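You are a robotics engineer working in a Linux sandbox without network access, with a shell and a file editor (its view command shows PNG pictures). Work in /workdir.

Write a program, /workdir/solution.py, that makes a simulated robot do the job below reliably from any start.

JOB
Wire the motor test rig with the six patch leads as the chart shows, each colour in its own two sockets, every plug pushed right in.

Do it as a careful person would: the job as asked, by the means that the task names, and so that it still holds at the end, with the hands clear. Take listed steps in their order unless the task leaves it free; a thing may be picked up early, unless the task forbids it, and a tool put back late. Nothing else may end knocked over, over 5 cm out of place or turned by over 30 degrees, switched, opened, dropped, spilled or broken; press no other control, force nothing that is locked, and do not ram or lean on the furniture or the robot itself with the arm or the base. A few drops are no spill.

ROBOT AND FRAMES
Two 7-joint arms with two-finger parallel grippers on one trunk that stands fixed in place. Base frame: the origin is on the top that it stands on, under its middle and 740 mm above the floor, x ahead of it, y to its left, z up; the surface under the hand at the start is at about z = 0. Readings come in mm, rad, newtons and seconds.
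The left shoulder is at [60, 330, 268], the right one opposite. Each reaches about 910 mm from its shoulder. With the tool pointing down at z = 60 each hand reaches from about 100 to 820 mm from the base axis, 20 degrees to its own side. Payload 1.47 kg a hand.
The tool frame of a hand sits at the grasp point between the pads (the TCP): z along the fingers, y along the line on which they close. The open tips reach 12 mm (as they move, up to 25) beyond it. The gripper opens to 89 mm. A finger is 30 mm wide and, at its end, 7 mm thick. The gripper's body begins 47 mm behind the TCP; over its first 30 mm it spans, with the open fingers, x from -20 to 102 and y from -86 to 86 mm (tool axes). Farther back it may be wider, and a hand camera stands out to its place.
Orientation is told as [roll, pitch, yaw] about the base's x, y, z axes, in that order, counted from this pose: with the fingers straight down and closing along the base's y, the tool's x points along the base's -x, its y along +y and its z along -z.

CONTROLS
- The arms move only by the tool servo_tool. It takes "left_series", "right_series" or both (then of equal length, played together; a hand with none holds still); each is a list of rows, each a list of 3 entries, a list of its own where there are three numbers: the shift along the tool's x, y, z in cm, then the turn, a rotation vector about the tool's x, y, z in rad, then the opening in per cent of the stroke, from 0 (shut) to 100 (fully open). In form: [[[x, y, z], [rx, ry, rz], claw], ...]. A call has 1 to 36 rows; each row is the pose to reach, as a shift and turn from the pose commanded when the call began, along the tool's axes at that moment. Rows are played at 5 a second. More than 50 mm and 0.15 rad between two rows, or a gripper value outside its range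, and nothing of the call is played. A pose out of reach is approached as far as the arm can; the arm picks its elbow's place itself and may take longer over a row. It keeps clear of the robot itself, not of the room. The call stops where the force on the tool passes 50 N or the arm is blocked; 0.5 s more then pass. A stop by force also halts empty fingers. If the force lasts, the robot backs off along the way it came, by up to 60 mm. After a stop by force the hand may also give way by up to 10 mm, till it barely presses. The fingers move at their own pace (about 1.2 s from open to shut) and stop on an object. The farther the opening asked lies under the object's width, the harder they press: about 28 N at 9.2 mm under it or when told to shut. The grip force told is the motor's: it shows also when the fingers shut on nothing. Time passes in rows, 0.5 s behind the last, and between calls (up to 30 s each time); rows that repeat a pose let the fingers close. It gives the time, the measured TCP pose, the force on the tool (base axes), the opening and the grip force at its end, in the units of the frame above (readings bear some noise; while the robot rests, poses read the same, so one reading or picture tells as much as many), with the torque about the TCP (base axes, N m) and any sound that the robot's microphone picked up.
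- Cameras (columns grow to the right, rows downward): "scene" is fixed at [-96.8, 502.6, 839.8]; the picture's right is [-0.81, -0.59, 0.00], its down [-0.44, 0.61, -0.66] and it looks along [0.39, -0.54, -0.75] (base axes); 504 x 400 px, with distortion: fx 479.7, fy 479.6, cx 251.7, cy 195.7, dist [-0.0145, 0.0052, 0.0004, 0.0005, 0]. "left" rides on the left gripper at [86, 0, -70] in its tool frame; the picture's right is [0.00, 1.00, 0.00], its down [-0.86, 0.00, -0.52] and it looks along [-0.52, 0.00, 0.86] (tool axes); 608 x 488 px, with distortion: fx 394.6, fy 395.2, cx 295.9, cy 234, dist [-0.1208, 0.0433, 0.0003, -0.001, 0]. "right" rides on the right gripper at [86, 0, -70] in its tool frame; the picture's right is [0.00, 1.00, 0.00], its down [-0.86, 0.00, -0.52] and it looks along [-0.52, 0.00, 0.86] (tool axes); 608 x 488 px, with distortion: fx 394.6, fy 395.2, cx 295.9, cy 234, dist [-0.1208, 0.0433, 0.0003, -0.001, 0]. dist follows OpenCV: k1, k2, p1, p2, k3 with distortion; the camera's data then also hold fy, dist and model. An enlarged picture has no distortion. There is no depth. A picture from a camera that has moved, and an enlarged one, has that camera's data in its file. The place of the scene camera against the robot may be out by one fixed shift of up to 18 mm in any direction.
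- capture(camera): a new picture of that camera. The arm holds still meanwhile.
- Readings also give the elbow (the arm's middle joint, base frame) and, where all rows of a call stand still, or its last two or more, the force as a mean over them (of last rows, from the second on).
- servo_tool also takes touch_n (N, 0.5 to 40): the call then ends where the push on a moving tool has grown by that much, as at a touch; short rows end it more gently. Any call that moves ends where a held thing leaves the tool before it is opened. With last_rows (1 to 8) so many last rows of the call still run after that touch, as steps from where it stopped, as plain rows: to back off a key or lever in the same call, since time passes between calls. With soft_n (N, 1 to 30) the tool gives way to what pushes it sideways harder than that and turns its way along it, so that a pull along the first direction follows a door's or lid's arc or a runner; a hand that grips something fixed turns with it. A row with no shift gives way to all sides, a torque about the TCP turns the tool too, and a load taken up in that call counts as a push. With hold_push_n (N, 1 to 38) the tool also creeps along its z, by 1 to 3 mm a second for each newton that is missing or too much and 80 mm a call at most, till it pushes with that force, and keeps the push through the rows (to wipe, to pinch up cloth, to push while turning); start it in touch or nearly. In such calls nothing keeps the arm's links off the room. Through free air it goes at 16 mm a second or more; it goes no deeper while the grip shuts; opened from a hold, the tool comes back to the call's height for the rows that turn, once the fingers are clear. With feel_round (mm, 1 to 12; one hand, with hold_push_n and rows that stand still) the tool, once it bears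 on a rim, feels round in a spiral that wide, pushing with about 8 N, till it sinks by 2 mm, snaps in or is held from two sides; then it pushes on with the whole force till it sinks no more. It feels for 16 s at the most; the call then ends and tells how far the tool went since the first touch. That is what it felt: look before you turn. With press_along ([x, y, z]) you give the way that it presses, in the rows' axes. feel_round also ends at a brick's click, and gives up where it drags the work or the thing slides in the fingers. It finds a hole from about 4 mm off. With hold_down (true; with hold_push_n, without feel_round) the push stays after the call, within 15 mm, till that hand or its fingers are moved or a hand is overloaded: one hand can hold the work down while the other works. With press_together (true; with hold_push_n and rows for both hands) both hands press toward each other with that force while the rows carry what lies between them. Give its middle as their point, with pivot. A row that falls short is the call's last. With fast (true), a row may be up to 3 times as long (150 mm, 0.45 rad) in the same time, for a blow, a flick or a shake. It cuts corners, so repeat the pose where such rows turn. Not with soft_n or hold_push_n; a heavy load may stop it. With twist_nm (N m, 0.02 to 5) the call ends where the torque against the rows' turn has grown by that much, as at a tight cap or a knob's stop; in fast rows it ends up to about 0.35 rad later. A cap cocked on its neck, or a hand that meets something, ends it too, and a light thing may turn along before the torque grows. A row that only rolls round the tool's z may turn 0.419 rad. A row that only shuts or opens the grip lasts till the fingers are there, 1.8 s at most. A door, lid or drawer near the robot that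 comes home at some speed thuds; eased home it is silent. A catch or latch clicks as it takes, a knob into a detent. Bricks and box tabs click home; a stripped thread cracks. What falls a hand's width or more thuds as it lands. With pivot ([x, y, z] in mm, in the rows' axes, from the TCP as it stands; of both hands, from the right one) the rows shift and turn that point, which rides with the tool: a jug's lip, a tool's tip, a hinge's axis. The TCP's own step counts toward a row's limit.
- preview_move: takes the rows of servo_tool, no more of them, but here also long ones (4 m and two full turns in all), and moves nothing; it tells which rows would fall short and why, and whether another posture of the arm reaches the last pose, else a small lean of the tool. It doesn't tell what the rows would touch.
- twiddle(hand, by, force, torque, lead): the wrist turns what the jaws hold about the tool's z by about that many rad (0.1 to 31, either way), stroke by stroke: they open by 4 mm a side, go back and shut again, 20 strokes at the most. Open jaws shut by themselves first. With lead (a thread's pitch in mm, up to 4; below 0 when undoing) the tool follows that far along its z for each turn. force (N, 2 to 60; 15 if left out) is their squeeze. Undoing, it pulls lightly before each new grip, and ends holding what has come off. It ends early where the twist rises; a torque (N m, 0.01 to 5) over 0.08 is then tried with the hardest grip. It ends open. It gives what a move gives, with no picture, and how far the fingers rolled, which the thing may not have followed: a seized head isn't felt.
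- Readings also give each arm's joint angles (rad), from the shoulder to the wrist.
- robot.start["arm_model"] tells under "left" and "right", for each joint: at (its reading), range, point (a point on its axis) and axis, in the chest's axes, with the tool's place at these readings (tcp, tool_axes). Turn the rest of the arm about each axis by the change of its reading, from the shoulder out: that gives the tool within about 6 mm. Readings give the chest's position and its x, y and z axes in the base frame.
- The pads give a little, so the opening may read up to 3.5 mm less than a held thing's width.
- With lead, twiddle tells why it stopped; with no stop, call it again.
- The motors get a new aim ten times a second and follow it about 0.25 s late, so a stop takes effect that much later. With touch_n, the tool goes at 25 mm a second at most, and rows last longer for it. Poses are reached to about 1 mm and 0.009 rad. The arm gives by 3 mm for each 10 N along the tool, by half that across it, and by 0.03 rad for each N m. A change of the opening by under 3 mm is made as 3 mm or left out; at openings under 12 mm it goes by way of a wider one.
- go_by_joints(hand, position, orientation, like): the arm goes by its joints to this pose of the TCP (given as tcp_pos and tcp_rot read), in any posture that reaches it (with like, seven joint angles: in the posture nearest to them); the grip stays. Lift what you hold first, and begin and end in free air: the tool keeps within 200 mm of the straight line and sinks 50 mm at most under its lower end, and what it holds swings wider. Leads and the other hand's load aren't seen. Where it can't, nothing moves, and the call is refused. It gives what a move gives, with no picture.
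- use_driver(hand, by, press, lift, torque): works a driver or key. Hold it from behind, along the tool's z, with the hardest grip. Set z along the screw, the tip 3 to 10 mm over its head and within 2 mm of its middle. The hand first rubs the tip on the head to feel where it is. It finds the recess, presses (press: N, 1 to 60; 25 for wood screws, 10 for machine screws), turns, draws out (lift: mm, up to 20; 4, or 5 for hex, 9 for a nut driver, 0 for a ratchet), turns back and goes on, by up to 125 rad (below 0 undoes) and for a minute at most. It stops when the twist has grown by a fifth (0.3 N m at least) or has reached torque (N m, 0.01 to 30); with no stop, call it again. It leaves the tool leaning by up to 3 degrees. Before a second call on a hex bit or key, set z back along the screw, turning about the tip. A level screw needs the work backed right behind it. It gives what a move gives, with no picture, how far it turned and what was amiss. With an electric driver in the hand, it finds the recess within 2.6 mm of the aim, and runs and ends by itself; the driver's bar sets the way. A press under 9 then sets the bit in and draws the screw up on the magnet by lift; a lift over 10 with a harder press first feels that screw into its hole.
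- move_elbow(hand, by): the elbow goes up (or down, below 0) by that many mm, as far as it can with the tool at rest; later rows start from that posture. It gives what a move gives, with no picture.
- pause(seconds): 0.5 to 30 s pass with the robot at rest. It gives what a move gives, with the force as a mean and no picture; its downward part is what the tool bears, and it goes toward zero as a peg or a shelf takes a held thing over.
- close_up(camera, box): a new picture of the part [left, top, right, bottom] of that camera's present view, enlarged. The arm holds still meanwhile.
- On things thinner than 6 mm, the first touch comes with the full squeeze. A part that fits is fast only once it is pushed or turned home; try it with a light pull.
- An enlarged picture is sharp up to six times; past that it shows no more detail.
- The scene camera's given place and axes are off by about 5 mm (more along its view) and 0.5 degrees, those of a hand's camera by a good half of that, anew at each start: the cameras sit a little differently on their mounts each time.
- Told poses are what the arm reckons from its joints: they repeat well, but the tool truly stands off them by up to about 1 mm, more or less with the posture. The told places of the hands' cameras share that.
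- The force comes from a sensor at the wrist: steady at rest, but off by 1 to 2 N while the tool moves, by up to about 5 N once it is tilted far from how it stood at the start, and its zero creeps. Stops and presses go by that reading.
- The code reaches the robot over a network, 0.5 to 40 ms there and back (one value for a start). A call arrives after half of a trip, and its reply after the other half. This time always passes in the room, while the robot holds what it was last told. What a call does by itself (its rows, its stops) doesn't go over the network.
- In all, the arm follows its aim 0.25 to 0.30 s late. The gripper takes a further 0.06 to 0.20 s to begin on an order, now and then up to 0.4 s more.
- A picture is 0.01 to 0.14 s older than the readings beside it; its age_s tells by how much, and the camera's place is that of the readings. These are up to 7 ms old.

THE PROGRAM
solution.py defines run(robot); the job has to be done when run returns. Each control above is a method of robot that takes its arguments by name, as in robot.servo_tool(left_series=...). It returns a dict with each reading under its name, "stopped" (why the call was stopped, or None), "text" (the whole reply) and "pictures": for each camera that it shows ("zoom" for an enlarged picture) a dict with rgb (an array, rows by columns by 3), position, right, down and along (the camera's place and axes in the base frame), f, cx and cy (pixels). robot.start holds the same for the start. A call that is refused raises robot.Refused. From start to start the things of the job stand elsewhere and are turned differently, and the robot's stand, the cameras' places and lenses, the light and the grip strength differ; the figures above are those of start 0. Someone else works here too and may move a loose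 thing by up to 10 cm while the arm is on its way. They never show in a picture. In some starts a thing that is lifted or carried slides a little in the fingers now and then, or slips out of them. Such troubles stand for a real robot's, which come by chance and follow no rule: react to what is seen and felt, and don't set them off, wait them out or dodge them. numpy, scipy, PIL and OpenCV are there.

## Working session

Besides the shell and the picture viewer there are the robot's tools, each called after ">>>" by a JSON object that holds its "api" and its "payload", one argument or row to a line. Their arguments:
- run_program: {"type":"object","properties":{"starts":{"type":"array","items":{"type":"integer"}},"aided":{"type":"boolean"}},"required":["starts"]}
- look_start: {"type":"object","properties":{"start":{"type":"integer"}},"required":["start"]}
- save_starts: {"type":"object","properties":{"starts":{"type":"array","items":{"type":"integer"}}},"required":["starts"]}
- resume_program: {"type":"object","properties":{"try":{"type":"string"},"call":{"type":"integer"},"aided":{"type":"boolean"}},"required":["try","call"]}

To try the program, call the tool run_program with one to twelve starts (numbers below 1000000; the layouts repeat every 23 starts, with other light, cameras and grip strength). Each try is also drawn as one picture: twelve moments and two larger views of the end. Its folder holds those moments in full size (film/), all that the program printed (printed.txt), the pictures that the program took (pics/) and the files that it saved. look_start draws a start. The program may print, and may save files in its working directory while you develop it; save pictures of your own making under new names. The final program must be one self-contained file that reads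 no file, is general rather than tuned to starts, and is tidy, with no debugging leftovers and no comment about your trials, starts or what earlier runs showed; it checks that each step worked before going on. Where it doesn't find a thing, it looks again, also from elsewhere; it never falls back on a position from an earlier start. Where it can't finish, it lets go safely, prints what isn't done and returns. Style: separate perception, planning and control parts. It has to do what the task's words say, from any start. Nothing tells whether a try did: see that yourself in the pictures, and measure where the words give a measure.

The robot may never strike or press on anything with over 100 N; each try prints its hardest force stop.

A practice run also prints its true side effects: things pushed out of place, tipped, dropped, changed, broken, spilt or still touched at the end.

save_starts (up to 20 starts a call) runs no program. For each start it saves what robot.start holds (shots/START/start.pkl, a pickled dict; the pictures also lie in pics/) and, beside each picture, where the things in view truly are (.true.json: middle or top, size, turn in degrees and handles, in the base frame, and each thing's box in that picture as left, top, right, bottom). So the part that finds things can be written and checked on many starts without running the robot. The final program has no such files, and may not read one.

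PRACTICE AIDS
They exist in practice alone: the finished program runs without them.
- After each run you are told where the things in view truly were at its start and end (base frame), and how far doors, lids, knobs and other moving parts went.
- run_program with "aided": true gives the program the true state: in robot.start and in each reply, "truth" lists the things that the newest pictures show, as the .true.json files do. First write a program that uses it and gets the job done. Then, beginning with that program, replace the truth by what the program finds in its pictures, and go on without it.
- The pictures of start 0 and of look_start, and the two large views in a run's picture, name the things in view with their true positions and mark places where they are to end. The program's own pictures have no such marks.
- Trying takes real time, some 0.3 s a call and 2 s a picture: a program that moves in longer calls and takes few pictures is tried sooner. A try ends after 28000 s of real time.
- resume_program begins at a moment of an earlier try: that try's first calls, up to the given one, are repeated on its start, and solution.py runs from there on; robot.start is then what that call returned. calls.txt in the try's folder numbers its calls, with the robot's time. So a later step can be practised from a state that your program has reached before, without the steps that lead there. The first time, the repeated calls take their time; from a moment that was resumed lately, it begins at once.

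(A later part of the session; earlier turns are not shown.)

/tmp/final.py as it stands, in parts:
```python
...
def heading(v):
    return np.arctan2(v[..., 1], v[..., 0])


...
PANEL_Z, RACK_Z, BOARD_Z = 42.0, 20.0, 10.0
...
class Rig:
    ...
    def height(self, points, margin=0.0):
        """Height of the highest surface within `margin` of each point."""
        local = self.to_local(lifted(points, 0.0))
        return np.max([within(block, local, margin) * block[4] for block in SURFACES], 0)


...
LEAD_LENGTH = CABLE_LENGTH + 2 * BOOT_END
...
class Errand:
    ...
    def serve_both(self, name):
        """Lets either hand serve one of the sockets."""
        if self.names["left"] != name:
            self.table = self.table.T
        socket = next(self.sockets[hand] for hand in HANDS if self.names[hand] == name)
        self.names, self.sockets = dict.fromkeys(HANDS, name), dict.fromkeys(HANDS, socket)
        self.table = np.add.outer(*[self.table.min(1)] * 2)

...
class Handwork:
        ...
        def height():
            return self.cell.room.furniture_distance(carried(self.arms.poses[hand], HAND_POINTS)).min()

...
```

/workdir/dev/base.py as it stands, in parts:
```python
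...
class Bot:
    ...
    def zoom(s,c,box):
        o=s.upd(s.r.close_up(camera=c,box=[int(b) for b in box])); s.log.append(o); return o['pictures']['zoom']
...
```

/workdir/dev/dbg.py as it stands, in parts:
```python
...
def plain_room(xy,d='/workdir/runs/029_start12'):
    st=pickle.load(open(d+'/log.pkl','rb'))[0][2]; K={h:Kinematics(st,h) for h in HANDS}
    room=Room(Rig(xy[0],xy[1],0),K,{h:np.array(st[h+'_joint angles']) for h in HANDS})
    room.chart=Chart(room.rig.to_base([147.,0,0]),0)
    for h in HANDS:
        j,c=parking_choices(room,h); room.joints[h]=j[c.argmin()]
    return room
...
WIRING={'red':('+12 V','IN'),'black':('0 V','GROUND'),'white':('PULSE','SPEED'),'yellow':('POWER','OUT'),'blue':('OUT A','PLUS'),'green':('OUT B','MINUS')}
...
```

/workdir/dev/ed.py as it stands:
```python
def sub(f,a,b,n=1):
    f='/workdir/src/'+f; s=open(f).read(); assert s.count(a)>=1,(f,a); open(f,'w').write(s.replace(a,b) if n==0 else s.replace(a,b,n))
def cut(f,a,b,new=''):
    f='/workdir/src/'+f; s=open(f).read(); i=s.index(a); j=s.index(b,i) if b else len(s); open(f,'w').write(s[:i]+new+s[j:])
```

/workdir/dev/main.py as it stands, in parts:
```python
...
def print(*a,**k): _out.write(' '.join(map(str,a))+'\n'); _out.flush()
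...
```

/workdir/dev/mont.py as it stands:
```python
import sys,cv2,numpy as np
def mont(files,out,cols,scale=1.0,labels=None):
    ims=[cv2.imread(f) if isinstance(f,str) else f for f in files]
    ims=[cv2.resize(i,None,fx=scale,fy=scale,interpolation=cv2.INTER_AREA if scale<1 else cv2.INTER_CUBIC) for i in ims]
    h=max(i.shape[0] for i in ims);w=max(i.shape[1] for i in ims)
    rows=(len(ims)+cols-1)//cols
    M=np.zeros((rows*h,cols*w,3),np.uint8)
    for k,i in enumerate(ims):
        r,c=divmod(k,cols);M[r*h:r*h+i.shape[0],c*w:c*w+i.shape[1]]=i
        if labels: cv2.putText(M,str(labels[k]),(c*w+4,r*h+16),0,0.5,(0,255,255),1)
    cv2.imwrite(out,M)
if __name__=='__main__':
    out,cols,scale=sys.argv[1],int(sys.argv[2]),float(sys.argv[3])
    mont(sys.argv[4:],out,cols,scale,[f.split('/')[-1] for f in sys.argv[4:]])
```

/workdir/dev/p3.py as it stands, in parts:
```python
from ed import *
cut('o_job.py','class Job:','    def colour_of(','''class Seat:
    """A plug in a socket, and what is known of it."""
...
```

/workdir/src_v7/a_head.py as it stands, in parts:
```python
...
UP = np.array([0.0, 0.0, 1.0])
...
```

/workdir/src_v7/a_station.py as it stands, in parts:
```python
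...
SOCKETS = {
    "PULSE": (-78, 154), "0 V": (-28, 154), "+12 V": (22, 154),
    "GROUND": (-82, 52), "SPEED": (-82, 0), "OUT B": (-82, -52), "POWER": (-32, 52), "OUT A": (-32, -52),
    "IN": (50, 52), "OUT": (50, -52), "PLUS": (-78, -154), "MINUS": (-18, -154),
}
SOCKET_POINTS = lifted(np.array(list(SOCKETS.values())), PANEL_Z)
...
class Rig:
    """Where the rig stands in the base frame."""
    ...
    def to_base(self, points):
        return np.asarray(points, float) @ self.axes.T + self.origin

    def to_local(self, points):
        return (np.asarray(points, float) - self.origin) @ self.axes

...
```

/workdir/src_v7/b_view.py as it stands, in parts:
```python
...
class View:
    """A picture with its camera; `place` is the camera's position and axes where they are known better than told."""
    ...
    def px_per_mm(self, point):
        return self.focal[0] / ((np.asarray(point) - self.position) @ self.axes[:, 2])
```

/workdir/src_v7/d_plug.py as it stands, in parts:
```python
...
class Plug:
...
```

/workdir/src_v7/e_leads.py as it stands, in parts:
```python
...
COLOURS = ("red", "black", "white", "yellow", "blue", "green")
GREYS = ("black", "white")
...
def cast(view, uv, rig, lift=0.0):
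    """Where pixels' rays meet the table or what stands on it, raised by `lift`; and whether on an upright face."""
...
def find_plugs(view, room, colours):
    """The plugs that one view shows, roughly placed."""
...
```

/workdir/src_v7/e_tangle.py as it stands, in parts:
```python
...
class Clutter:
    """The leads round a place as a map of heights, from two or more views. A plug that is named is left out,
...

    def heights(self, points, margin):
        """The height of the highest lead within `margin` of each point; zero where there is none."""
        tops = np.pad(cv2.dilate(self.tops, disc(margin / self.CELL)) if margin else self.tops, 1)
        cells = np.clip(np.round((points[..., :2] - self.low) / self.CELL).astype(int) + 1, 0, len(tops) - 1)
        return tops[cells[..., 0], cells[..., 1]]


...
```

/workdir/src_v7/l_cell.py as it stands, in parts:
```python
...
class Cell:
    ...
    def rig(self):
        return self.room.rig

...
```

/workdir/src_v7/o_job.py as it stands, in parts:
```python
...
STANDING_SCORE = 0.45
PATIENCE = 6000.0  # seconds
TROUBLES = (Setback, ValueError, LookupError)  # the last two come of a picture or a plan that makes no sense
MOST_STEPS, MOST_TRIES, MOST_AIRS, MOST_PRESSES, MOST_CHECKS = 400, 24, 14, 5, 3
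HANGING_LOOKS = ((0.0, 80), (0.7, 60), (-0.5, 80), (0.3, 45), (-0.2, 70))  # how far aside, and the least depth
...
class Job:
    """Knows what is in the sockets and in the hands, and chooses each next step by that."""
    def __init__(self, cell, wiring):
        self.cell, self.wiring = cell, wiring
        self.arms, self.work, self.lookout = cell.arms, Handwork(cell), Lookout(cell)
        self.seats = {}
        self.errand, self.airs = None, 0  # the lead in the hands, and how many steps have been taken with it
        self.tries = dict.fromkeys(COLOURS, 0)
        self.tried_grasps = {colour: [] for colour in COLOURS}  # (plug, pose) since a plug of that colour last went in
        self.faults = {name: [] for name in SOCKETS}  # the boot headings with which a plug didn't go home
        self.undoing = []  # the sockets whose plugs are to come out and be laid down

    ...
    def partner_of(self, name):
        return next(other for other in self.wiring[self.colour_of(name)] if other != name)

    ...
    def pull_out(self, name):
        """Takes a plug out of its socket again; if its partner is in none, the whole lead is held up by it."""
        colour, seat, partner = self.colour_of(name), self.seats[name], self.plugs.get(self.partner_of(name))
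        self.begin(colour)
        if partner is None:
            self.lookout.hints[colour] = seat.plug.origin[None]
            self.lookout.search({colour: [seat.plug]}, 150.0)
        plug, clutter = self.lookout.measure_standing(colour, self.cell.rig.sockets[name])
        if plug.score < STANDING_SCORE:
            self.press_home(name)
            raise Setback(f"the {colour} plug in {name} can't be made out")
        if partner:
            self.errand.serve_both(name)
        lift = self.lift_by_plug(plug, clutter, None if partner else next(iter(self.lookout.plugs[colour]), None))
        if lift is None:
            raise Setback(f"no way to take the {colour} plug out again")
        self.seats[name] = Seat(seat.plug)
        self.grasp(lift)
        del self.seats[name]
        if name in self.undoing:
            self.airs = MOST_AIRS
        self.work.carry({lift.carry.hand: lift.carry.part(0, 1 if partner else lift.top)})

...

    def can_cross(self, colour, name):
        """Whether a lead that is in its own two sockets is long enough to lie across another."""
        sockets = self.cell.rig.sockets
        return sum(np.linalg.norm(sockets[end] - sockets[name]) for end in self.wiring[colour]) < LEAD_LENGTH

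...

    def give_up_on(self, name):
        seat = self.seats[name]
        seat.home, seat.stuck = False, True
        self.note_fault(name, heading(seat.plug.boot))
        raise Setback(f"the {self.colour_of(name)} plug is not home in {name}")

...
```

View /workdir/view/a.png

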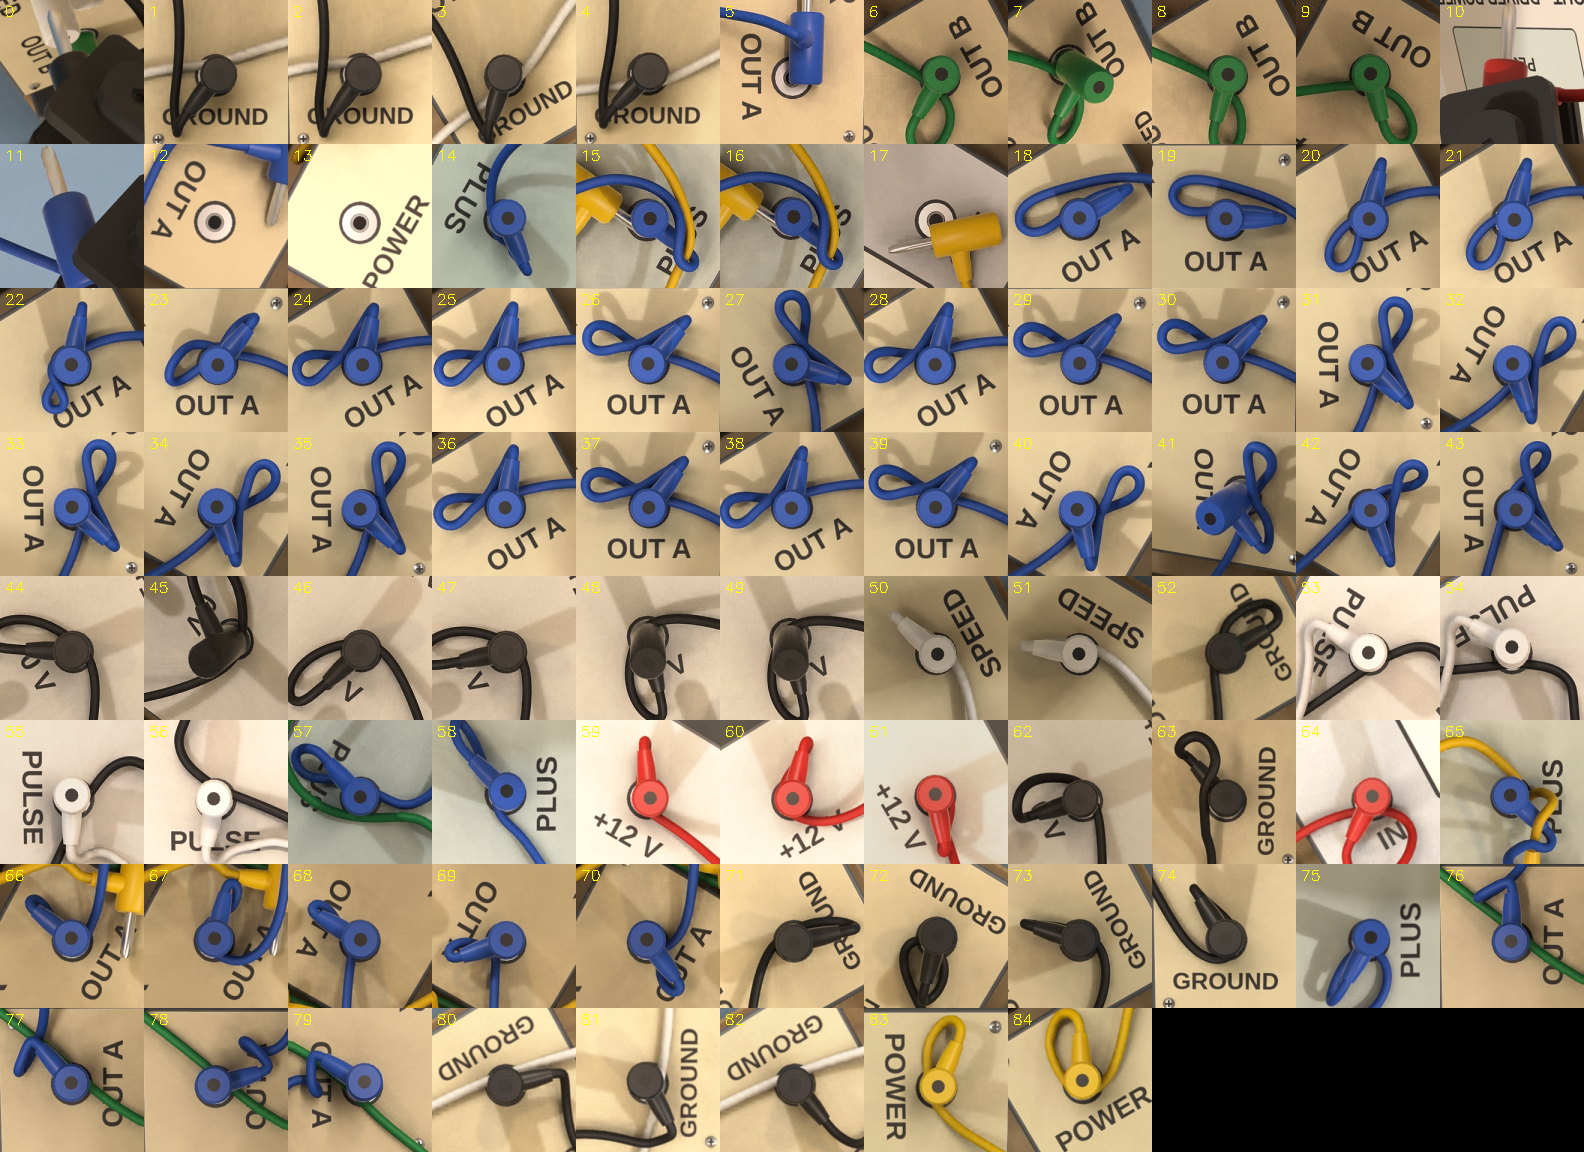

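```bash
cd /workdir/dev; cat > t7.py <<'E'
from dbg import *
for k,(d,c,n,place,vs,p) in enumerate(pickle.load(open('/tmp/standing.pkl','rb'))):
    if 20<k<43 or p['score']<0.45: continue
    views=[]
    for v in vs: w=View.__new__(View); w.__dict__.update(v); views.append(w)
    plug=Plug.__new__(Plug); plug.__dict__.update(p); rig=Rig(*place); s=rig.sockets[n]
    cl=Clutter(views,rig,s+14*UP,c,plug)
    e={a:[int((np.linalg.norm(q-s,axis=1)<r).sum()) for r in (12,15)] for a,q in cl.points.items() if a!=c}
    e={a:b for a,b in e.items() if b[1]}
    if e: print(k,d,c,n,e)
E
python3 t7.py; sed -n '/^def find_plugs/,/^def /p' ../src/e_leads.py
```

```text
15 034_start3 blue PLUS {'yellow': [7, 105]}
16 034_start3 blue PLUS {'yellow': [0, 62]}
57 037_start36 blue PLUS {'green': [111, 202]}
65 038_start49 blue PLUS {'yellow': [45, 132]}
76 038_start60 blue OUT A {'green': [55, 135]}
77 038_start60 blue OUT A {'green': [22, 71]}
78 038_start60 blue OUT A {'green': [44, 124]}
79 038_start60 blue OUT A {'green': [45, 101]}
def find_plugs(view, room, colours):
    """The plugs that one view shows, roughly placed."""
    rig = room.rig
    scale = view.px_per_mm(cast(view, view.size / 2, rig)[0])
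    salient, possible = lead_maps(view, scale)
    salient["black"] = salient["black"] * (1 - ground_map(view, rig)[..., 3])
    plugs = []
    for colour in colours:
        for uv in blobs(salient[colour], scale, 8):
            middle = cast(view, uv, rig, BODY_RADIUS)[0]
            if view.contains(uv, 8 * scale) and room.is_open_ground(view.position, middle):
                near = middle + lifted(grid([0, -3, 3], [0, -3, 3]), 0)
                plug = fit_plug([view], [possible[colour]], near, 6)
                plug = plug.moved(view.position + (plug.origin - view.position)
                                  * (middle - view.position)[2] / (plug.middle - view.position)[2] - plug.origin)
                in_socket = np.linalg.norm((rig.to_base(SOCKET_POINTS) - middle)[:, :2], axis=1).min() < 16
                if colour == "black" and (rig.height(middle) == BOARD_Z or in_socket and abs(plug.pin[2]) > 0.8):
                    plug.score -= 0.2
                plugs.append((colour, plug))
    return plugs


def triangulate(views, salient, near):
```

```bash
cd /workdir/dev; cat > t8.py <<'E'
from dbg import *
import json
for d,xy,lo,hi in [('041_start159',(330,-115),340,510),('041_start152',(330,-315),1530,1600),('040_start148',(280,-115),1320,1400)]:
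    room=plain_room(xy)
    for f in sorted(glob.glob(f'/workdir/runs/{d}/pics/*zoom.json'),key=lambda f:int(os.path.basename(f).split('_')[0])):
        n=int(os.path.basename(f).split('_')[0])
        if not lo<=n<=hi: continue
        p=json.load(open(f)); p['rgb']=cv2.imread(f.replace('.json','.png'))[...,::-1].copy(); v=View(p)
        sc=v.px_per_mm(cast(v,v.size/2,room.rig)[0])
        if sc>3.2: continue
        for c,plug in find_plugs(v,room,['white']):
            if plug.score>0.4:
                ds=np.linalg.norm((room.rig.to_base(SOCKET_POINTS)-plug.middle)[:,:2],axis=1)
                print(d,n,room.rig.to_local(plug.middle).round(),round(plug.score,2),'pin z',round(plug.pin[2],2),list(SOCKETS)[ds.argmin()],round(ds.min()))
E
python3 t8.py
```

```text
041_start159 358 [ 48. 359.  26.] 0.46 pin z 0.09 +12 V 207
041_start159 397 [ -19. -156.   48.] 0.5 pin z -0.98 MINUS 3
041_start159 397 [ -73. -145.   48.] 0.47 pin z -0.15 PLUS 10
041_start159 398 [  90. -196.   48.] 0.42 pin z -0.39 MINUS 116
041_start159 399 [ -73. -235.    6.] 0.44 pin z 0.35 PLUS 81
041_start159 401 [ -19. -154.   48.] 0.46 pin z -0.94 MINUS 1
041_start159 425 [ -27. -162.   48.] 0.55 pin z 0.91 MINUS 12
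041_start159 425 [ -85. -162.   48.] 0.49 pin z 0.88 PLUS 11
041_start159 427 [ -28. -162.   48.] 0.55 pin z -0.92 MINUS 13
041_start159 427 [ -85. -165.   48.] 0.52 pin z -0.94 PLUS 13
041_start159 430 [ -29. -156.   48.] 0.45 pin z 0.67 MINUS 11
041_start159 430 [-41. -60.  48.] 0.46 pin z -0.94 OUT A 12
041_start159 430 [-42. -53.  48.] 0.48 pin z -0.74 OUT A 10
041_start159 457 [ -24. -154.   48.] 0.48 pin z -0.78 MINUS 6
041_start159 457 [-211. -196.    6.] 0.42 pin z -0.1 PLUS 140
041_start159 458 [ -24. -154.   48.] 0.51 pin z -0.78 MINUS 6
041_start159 458 [ -87. -150.   48.] 0.48 pin z 0.69 PLUS 10
041_start159 458 [-93. -74.  48.] 0.42 pin z -0.57 OUT B 25
041_start159 459 [ -23. -153.   48.] 0.46 pin z 0.91 MINUS 5
041_start159 459 [ -88. -153.   48.] 0.5 pin z 0.89 PLUS 10
041_start159 459 [-99.   5.  48.] 0.45 pin z -0.27 SPEED 18
041_start159 464 [ 107. -196.   48.] 0.41 pin z -0.9 MINUS 132
041_start159 465 [ -17. -154.   48.] 0.6 pin z -0.5 MINUS 1
041_start159 468 [ 58. 109.  48.] 0.41 pin z -0.03 IN 57
041_start159 468 [-41. -48.  48.] 0.43 pin z -0.85 OUT A 9
041_start159 468 [-41.  50.  48.] 0.46 pin z -0.59 POWER 9
041_start159 501 [ -29. -159.   48.] 0.48 pin z -0.76 MINUS 12
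041_start159 501 [ -89. -162.   48.] 0.42 pin z 0.91 PLUS 14
041_start159 502 [ -30. -162.   48.] 0.46 pin z 0.62 MINUS 14
041_start159 502 [  55. -165.   79.] 0.62 pin z 0.28 MINUS 73
041_start159 503 [ -29. -159.   48.] 0.48 pin z -0.77 MINUS 12
041_start159 505 [  94. -204.   46.] 0.42 pin z -0.93 MINUS 123
041_start159 509 [-100. -157.   48.] 0.43 pin z -0.19 PLUS 22
041_start159 509 [ -29. -158.   48.] 0.49 pin z -0.74 MINUS 11
041_start159 510 [ -29. -159.   48.] 0.55 pin z -0.92 MINUS 12
041_start159 510 [  75. -120.   84.] 0.51 pin z -0.04 OUT 72
041_start152 1567 [ -20. -152.   48.] 0.57 pin z -0.62 MINUS 3
041_start152 1568 [ 197. -223.    6.] 0.45 pin z 0.02 OUT 225
041_start152 1568 [ 218. -222.    6.] 0.46 pin z -0.28 OUT 239
041_start152 1589 [ 110. -198.   48.] 0.43 pin z 0.96 MINUS 136
041_start152 1590 [ -9. -31.  48.] 0.5 pin z 0.94 OUT A 32
041_start152 1590 [ -27. -155.   48.] 0.43 pin z -1.0 MINUS 9
041_start152 1591 [ -21. -154.   48.] 0.44 pin z -0.61 MINUS 3
041_start152 1592 [ 110. -199.   48.] 0.4 pin z 0.94 MINUS 136
041_start152 1595 [ 204. -227.    6.] 0.43 pin z -0.43 OUT 233
041_start152 1595 [ 197. -226.    6.] 0.56 pin z 0.1 MINUS 226
041_start152 1598 [ 110. -197.   48.] 0.46 pin z -0.95 MINUS 135
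041_start152 1599 [ -9. -31.  48.] 0.49 pin z -0.92 OUT A 31
041_start152 1599 [ -20. -154.   48.] 0.47 pin z -0.61 MINUS 2
041_start152 1600 [ -28. -154.   48.] 0.52 pin z -0.93 MINUS 10
041_start152 1600 [ -8. -31.  48.] 0.51 pin z 0.78 OUT A 32
040_start148 1322 [ 62. 195.  48.] 0.41 pin z 0.15 +12 V 57
040_start148 1322 [102. 118.  48.] 0.45 pin z 0.41 IN 84
040_start148 1322 [ 93. 166.  48.] 0.42 pin z -0.19 +12 V 72
040_start148 1322 [ 11. 148.  48.] 0.46 pin z -0.36 +12 V 13
040_start148 1322 [ 62. 113.  48.] 0.5 pin z 0.16 +12 V 57
040_start148 1322 [ 42. 120.  48.] 0.41 pin z 0.65 +12 V 39
040_start148 1323 [-74. 152.  48.] 0.42 pin z -0.85 PULSE 4
040_start148 1323 [-108.  193.   48.] 0.41 pin z 0.86 PULSE 49
040_start148 1326 [61. 68. 48.] 0.41 pin z 0.66 IN 19
040_start148 1326 [ 62. 112.  48.] 0.49 pin z 0.41 +12 V 58
040_start148 1326 [  8. 152.  48.] 0.48 pin z -1.0 +12 V 14
040_start148 1327 [61. 68. 48.] 0.42 pin z 0.55 IN 20
040_start148 1327 [ 62. 112.  48.] 0.5 pin z 0.4 +12 V 58
040_start148 1327 [-34. 140.  48.] 0.42 pin z -0.34 0 V 15
040_start148 1327 [ 11. 148.  48.] 0.48 pin z -0.93 +12 V 13
040_start148 1328 [-34. 140.  48.] 0.41 pin z -0.37 0 V 15
040_start148 1328 [ 12. 146.  48.] 0.44 pin z -0.93 +12 V 13
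040_start148 1329 [-104.  198.   48.] 0.42 pin z -0.91 PULSE 51
040_start148 1330 [-19. -68.  48.] 0.41 pin z -0.18 OUT A 21
040_start148 1330 [61. 68. 48.] 0.44 pin z 0.59 IN 19
040_start148 1331 [61. 68. 48.] 0.42 pin z 0.6 IN 20
040_start148 1331 [ 65. 112.  48.] 0.46 pin z -0.5 +12 V 60
040_start148 1332 [-34. 140.  48.] 0.41 pin z -0.35 0 V 16
040_start148 1332 [  8. 150.  48.] 0.5 pin z -0.97 +12 V 15
040_start148 1333 [-34. 140.  48.] 0.41 pin z 0.53 0 V 15
040_start148 1333 [-104.  198.   48.] 0.43 pin z -0.9 PULSE 51
040_start148 1336 [ 64. 196.  48.] 0.4 pin z -0.22 +12 V 59
040_start148 1336 [102. 121.  48.] 0.47 pin z -0.48 IN 86
040_start148 1337 [ 63. 196.  48.] 0.4 pin z -0.08 +12 V 59
040_start148 1337 [-101.  -54.   48.] 0.43 pin z 0.62 OUT B 19
040_start148 1337 [-60. -61.  48.] 0.48 pin z 0.1 OUT B 23
040_start148 1337 [102. 121.  48.] 0.4 pin z -0.48 IN 86
040_start148 1337 [-37.  70.  48.] 0.48 pin z -0.92 POWER 18
040_start148 1337 [ 65. 114.  48.] 0.5 pin z 0.36 +12 V 59
040_start148 1338 [ 65. 196.  48.] 0.41 pin z -0.05 +12 V 60
040_start148 1338 [102. 121.  48.] 0.43 pin z -0.48 IN 86
040_start148 1338 [ 90. 164.  48.] 0.43 pin z 0.95 +12 V 69
040_start148 1339 [ 64. 196.  48.] 0.41 pin z 0.09 +12 V 59
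040_start148 1339 [103. 120.  48.] 0.5 pin z -0.5 IN 87
040_start148 1339 [-101.   63.   48.] 0.43 pin z 0.12 GROUND 23
040_start148 1339 [ 10. 151.  48.] 0.52 pin z -0.77 +12 V 13
040_start148 1344 [-105.   67.   48.] 0.44 pin z 0.62 GROUND 27
040_start148 1344 [-102.   48.   48.] 0.41 pin z 0.4 GROUND 21
040_start148 1344 [-106.  112.   48.] 0.42 pin z -0.95 PULSE 51
040_start148 1345 [-66. -66.  48.] 0.4 pin z -0.47 OUT B 21
040_start148 1345 [-105.  -53.   48.] 0.49 pin z 0.34 OUT B 23
040_start148 1345 [-45.  67.  48.] 0.45 pin z 0.13 POWER 20
040_start148 1345 [-104.   47.   48.] 0.41 pin z 0.29 GROUND 22
040_start148 1345 [-104.   67.   48.] 0.42 pin z -0.69 GROUND 26
040_start148 1346 [-106.  194.   48.] 0.41 pin z -0.95 PULSE 49
040_start148 1346 [-106.  112.   48.] 0.43 pin z -0.94 PULSE 51
040_start148 1349 [-318. -230.    6.] 0.4 pin z -0.56 PLUS 252
040_start148 1349 [-106.  -52.   48.] 0.41 pin z 0.69 OUT B 24
040_start148 1358 [  71. -128.   84.] 0.45 pin z -0.34 OUT 78
040_start148 1359 [ 178. -211.    6.] 0.44 pin z 0.9 OUT 204
040_start148 1361 [ -25. -163.   48.] 0.42 pin z 0.99 MINUS 11
040_start148 1381 [-293.  434.    6.] 0.42 pin z 0.58 PULSE 353
040_start148 1381 [-286.  460.    6.] 0.49 pin z -0.91 PULSE 370
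040_start148 1390 [ 180. -207.    6.] 0.45 pin z -0.92 OUT 202
```

```bash
cd /workdir/dev; python3 - <<'E'
from ed import *
sub('e_leads.py','''                if colour == "black" and (rig.height(middle) == BOARD_Z or in_socket and abs(plug.pin[2]) > 0.8):
                    plug.score -= 0.2
''','''                like_socket = colour in GREYS and in_socket and abs(plug.pin[2]) > 0.45
                if like_socket or (colour == "black" and rig.height(middle) == BOARD_Z):
                    plug.score -= 0.2
''')
sub('e_tangle.py','''    def heights(self, points, margin):
''','''    def colours_at(self, place):
        """The leads that pass close by a place."""
        return {c for c, points in self.points.items() if (np.linalg.norm(points - place, axis=1) < 15).sum() > 30}

    def heights(self, points, margin):
''')
sub('o_job.py','''        self.undoing = []  # the sockets''','''        self.seen_at = {name: set() for name in SOCKETS}  # the leads that were last seen close by
        self.undoing = []  # the sockets''')
sub('o_job.py','''        if partner:
            self.errand.serve_both(name)
''','''        self.seen_at[name] = clutter.colours_at(self.cell.rig.sockets[name])
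        if partner:
            self.errand.serve_both(name)
''')
cut('o_job.py','    def can_cross(self, colour, name):','    def give_up_on',
'''    def leads_across(self, name):
        """The other leads that may lie across a socket, the last one laid first. The more often its plug has failed,
        the more are suspected: those seen there; then black and white, which don't show on the panels; then any."""
        sockets, count = self.cell.rig.sockets, len(self.faults[name])
        suspects = self.seen_at[name].union(COLOURS if count % 8 == 0 else GREYS if count % 4 == 0 else ())
        return [colour for colour in dict.fromkeys(map(self.colour_of, reversed(self.seats)))
                if colour in suspects and name not in self.wiring[colour]
                and sum(np.linalg.norm(sockets[end] - sockets[name]) for end in self.wiring[colour]) < LEAD_LENGTH]

    def note_fault(self, name, boot):
        """A plug didn't go home, as when a cable lies under it. It is to be tried at another heading. Every second time
        it is to go in before its partner; every fourth time, or before leads in its way, its lead is taken up anew."""
        self.faults[name].append(boot)
        if len(self.faults[name]) % 2 == 0:
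            across = self.leads_across(name)
            self.undoing = [name]
            if across or len(self.faults[name]) % 4 == 0:
                self.undoing += [self.partner_of(name), *(end for colour in across for end in self.wiring[colour])]

''')
sub('o_job.py','PATIENCE = 6000.0','PATIENCE = 9000.0')
sub('o_job.py','= 400, 24, 14, 5, 3','= 600, 24, 14, 5, 3')
E
cd ..; python3 dev/final.py /tmp/final.py; cd dev; cat > t5.py <<'E'
from dbg import *
import types
room=plain_room((330,-15))
for name,seen in [('IN',{'yellow','red'}),('IN',{'red'}),('POWER',{'yellow'}),('OUT A',{'green'}),('GROUND',set()),('PULSE',set())]:
    job=Job.__new__(Job); job.wiring=WIRING; job.faults={n:[] for n in SOCKETS}; job.undoing=[]; job.seen_at={name:seen}
    job.cell=types.SimpleNamespace(rig=room.rig); job.seats={n:None for c in WIRING for n in WIRING[c]}
    out=[]
    for _ in range(8): job.undoing=[]; job.note_fault(name,0.); out.append(job.undoing)
    print(name,seen,out[1::2],out[::2])
d,c,n,place,vs,p=pickle.load(open('/tmp/standing.pkl','rb'))[77]
views=[]
for v in vs: w=View.__new__(View); w.__dict__.update(v); views.append(w)
plug=Plug.__new__(Plug); plug.__dict__.update(p); rig=Rig(*place); s=rig.sockets[n]
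print(Clutter(views,rig,s+14*UP,c,plug).colours_at(s))
E
python3 t5.py; python3 t8.py | awk '{ for(i=1;i<=NF;i++) if($i=="pin" && $(i-1)>0.48) print }'
```

```text
unused: ['run']
attrs never read: []
unused in telling {'points'}
unused in __init__ {'bend'}
3291 lines; over 120: 0 over 130: 0 max 120
IN {'yellow', 'red'} [['IN', '+12 V', 'POWER', 'OUT'], ['IN', '+12 V', 'POWER', 'OUT'], ['IN', '+12 V', 'POWER', 'OUT'], ['IN', '+12 V', 'POWER', 'OUT']] [[], [], [], []]
IN {'red'} [['IN'], ['IN', '+12 V'], ['IN'], ['IN', '+12 V', 'POWER', 'OUT']] [[], [], [], []]
POWER {'yellow'} [['POWER'], ['POWER', 'OUT', 'PULSE', 'SPEED', '0 V', 'GROUND'], ['POWER'], ['POWER', 'OUT', 'PULSE', 'SPEED', '0 V', 'GROUND', '+12 V', 'IN']] [[], [], [], []]
OUT A {'green'} [['OUT A', 'PLUS', 'OUT B', 'MINUS'], ['OUT A', 'PLUS', 'OUT B', 'MINUS'], ['OUT A', 'PLUS', 'OUT B', 'MINUS'], ['OUT A', 'PLUS', 'OUT B', 'MINUS', 'POWER', 'OUT']] [[], [], [], []]
GROUND set() [['GROUND'], ['GROUND', '0 V', 'PULSE', 'SPEED'], ['GROUND'], ['GROUND', '0 V', 'PULSE', 'SPEED']] [[], [], [], []]
PULSE set() [['PULSE'], ['PULSE', 'SPEED', '0 V', 'GROUND'], ['PULSE'], ['PULSE', 'SPEED', '0 V', 'GROUND']] [[], [], [], []]
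{'green'}
041_start159 425 [ -27. -162.   48.] 0.55 pin z 0.91 MINUS 12
041_start159 427 [ -28. -162.   48.] 0.55 pin z -0.92 MINUS 13
041_start159 502 [  55. -165.   79.] 0.62 pin z 0.28 MINUS 73
041_start159 510 [  75. -120.   84.] 0.51 pin z -0.04 OUT 72
041_start152 1590 [ -9. -31.  48.] 0.5 pin z 0.94 OUT A 32
041_start152 1595 [ 197. -226.    6.] 0.56 pin z 0.1 MINUS 226
041_start152 1599 [ -9. -31.  48.] 0.49 pin z -0.92 OUT A 31
041_start152 1600 [ -8. -31.  48.] 0.51 pin z 0.78 OUT A 32
040_start148 1322 [ 62. 113.  48.] 0.5 pin z 0.16 +12 V 57
040_start148 1326 [ 62. 112.  48.] 0.49 pin z 0.41 +12 V 58
040_start148 1327 [ 62. 112.  48.] 0.5 pin z 0.4 +12 V 58
040_start148 1337 [ 65. 114.  48.] 0.5 pin z 0.36 +12 V 59
040_start148 1339 [103. 120.  48.] 0.5 pin z -0.5 IN 87
040_start148 1345 [-105.  -53.   48.] 0.49 pin z 0.34 OUT B 23
040_start148 1381 [-286.  460.    6.] 0.49 pin z -0.91 PULSE 370
```

```bash
cd /workdir/dev; python3 - <<'E'
from ed import *
sub('e_leads.py','(rig.to_base(SOCKET_POINTS) - middle)[:, :2]','(rig.to_base(SOCKET_POINTS) - plug.middle)[:, :2]')
E
python3 t8.py | awk '{ for(i=1;i<=NF;i++) if($i=="pin" && $(i-1)>0.48) print }' | head -3; cd ..; cp solution.py /workdir/dev/solution_041.py; rm -rf src_v8; cp -r src src_v8; python3 dev/final.py; python3 -c "import solution"; diff dev/solution_041.py solution.py | wc -l; md5sum solution.py
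```

```text
041_start159 502 [  55. -165.   79.] 0.62 pin z 0.28 MINUS 73
041_start159 510 [  75. -120.   84.] 0.51 pin z -0.04 OUT 72
041_start152 1590 [ -9. -31.  48.] 0.5 pin z 0.94 OUT A 32
unused: ['run']
attrs never read: []
unused in telling {'points'}
unused in __init__ {'bend'}
3291 lines; over 120: 0 over 130: 0 max 120
55
9e4685534a87c1dd6af1d6f2dc01199c  solution.py
```

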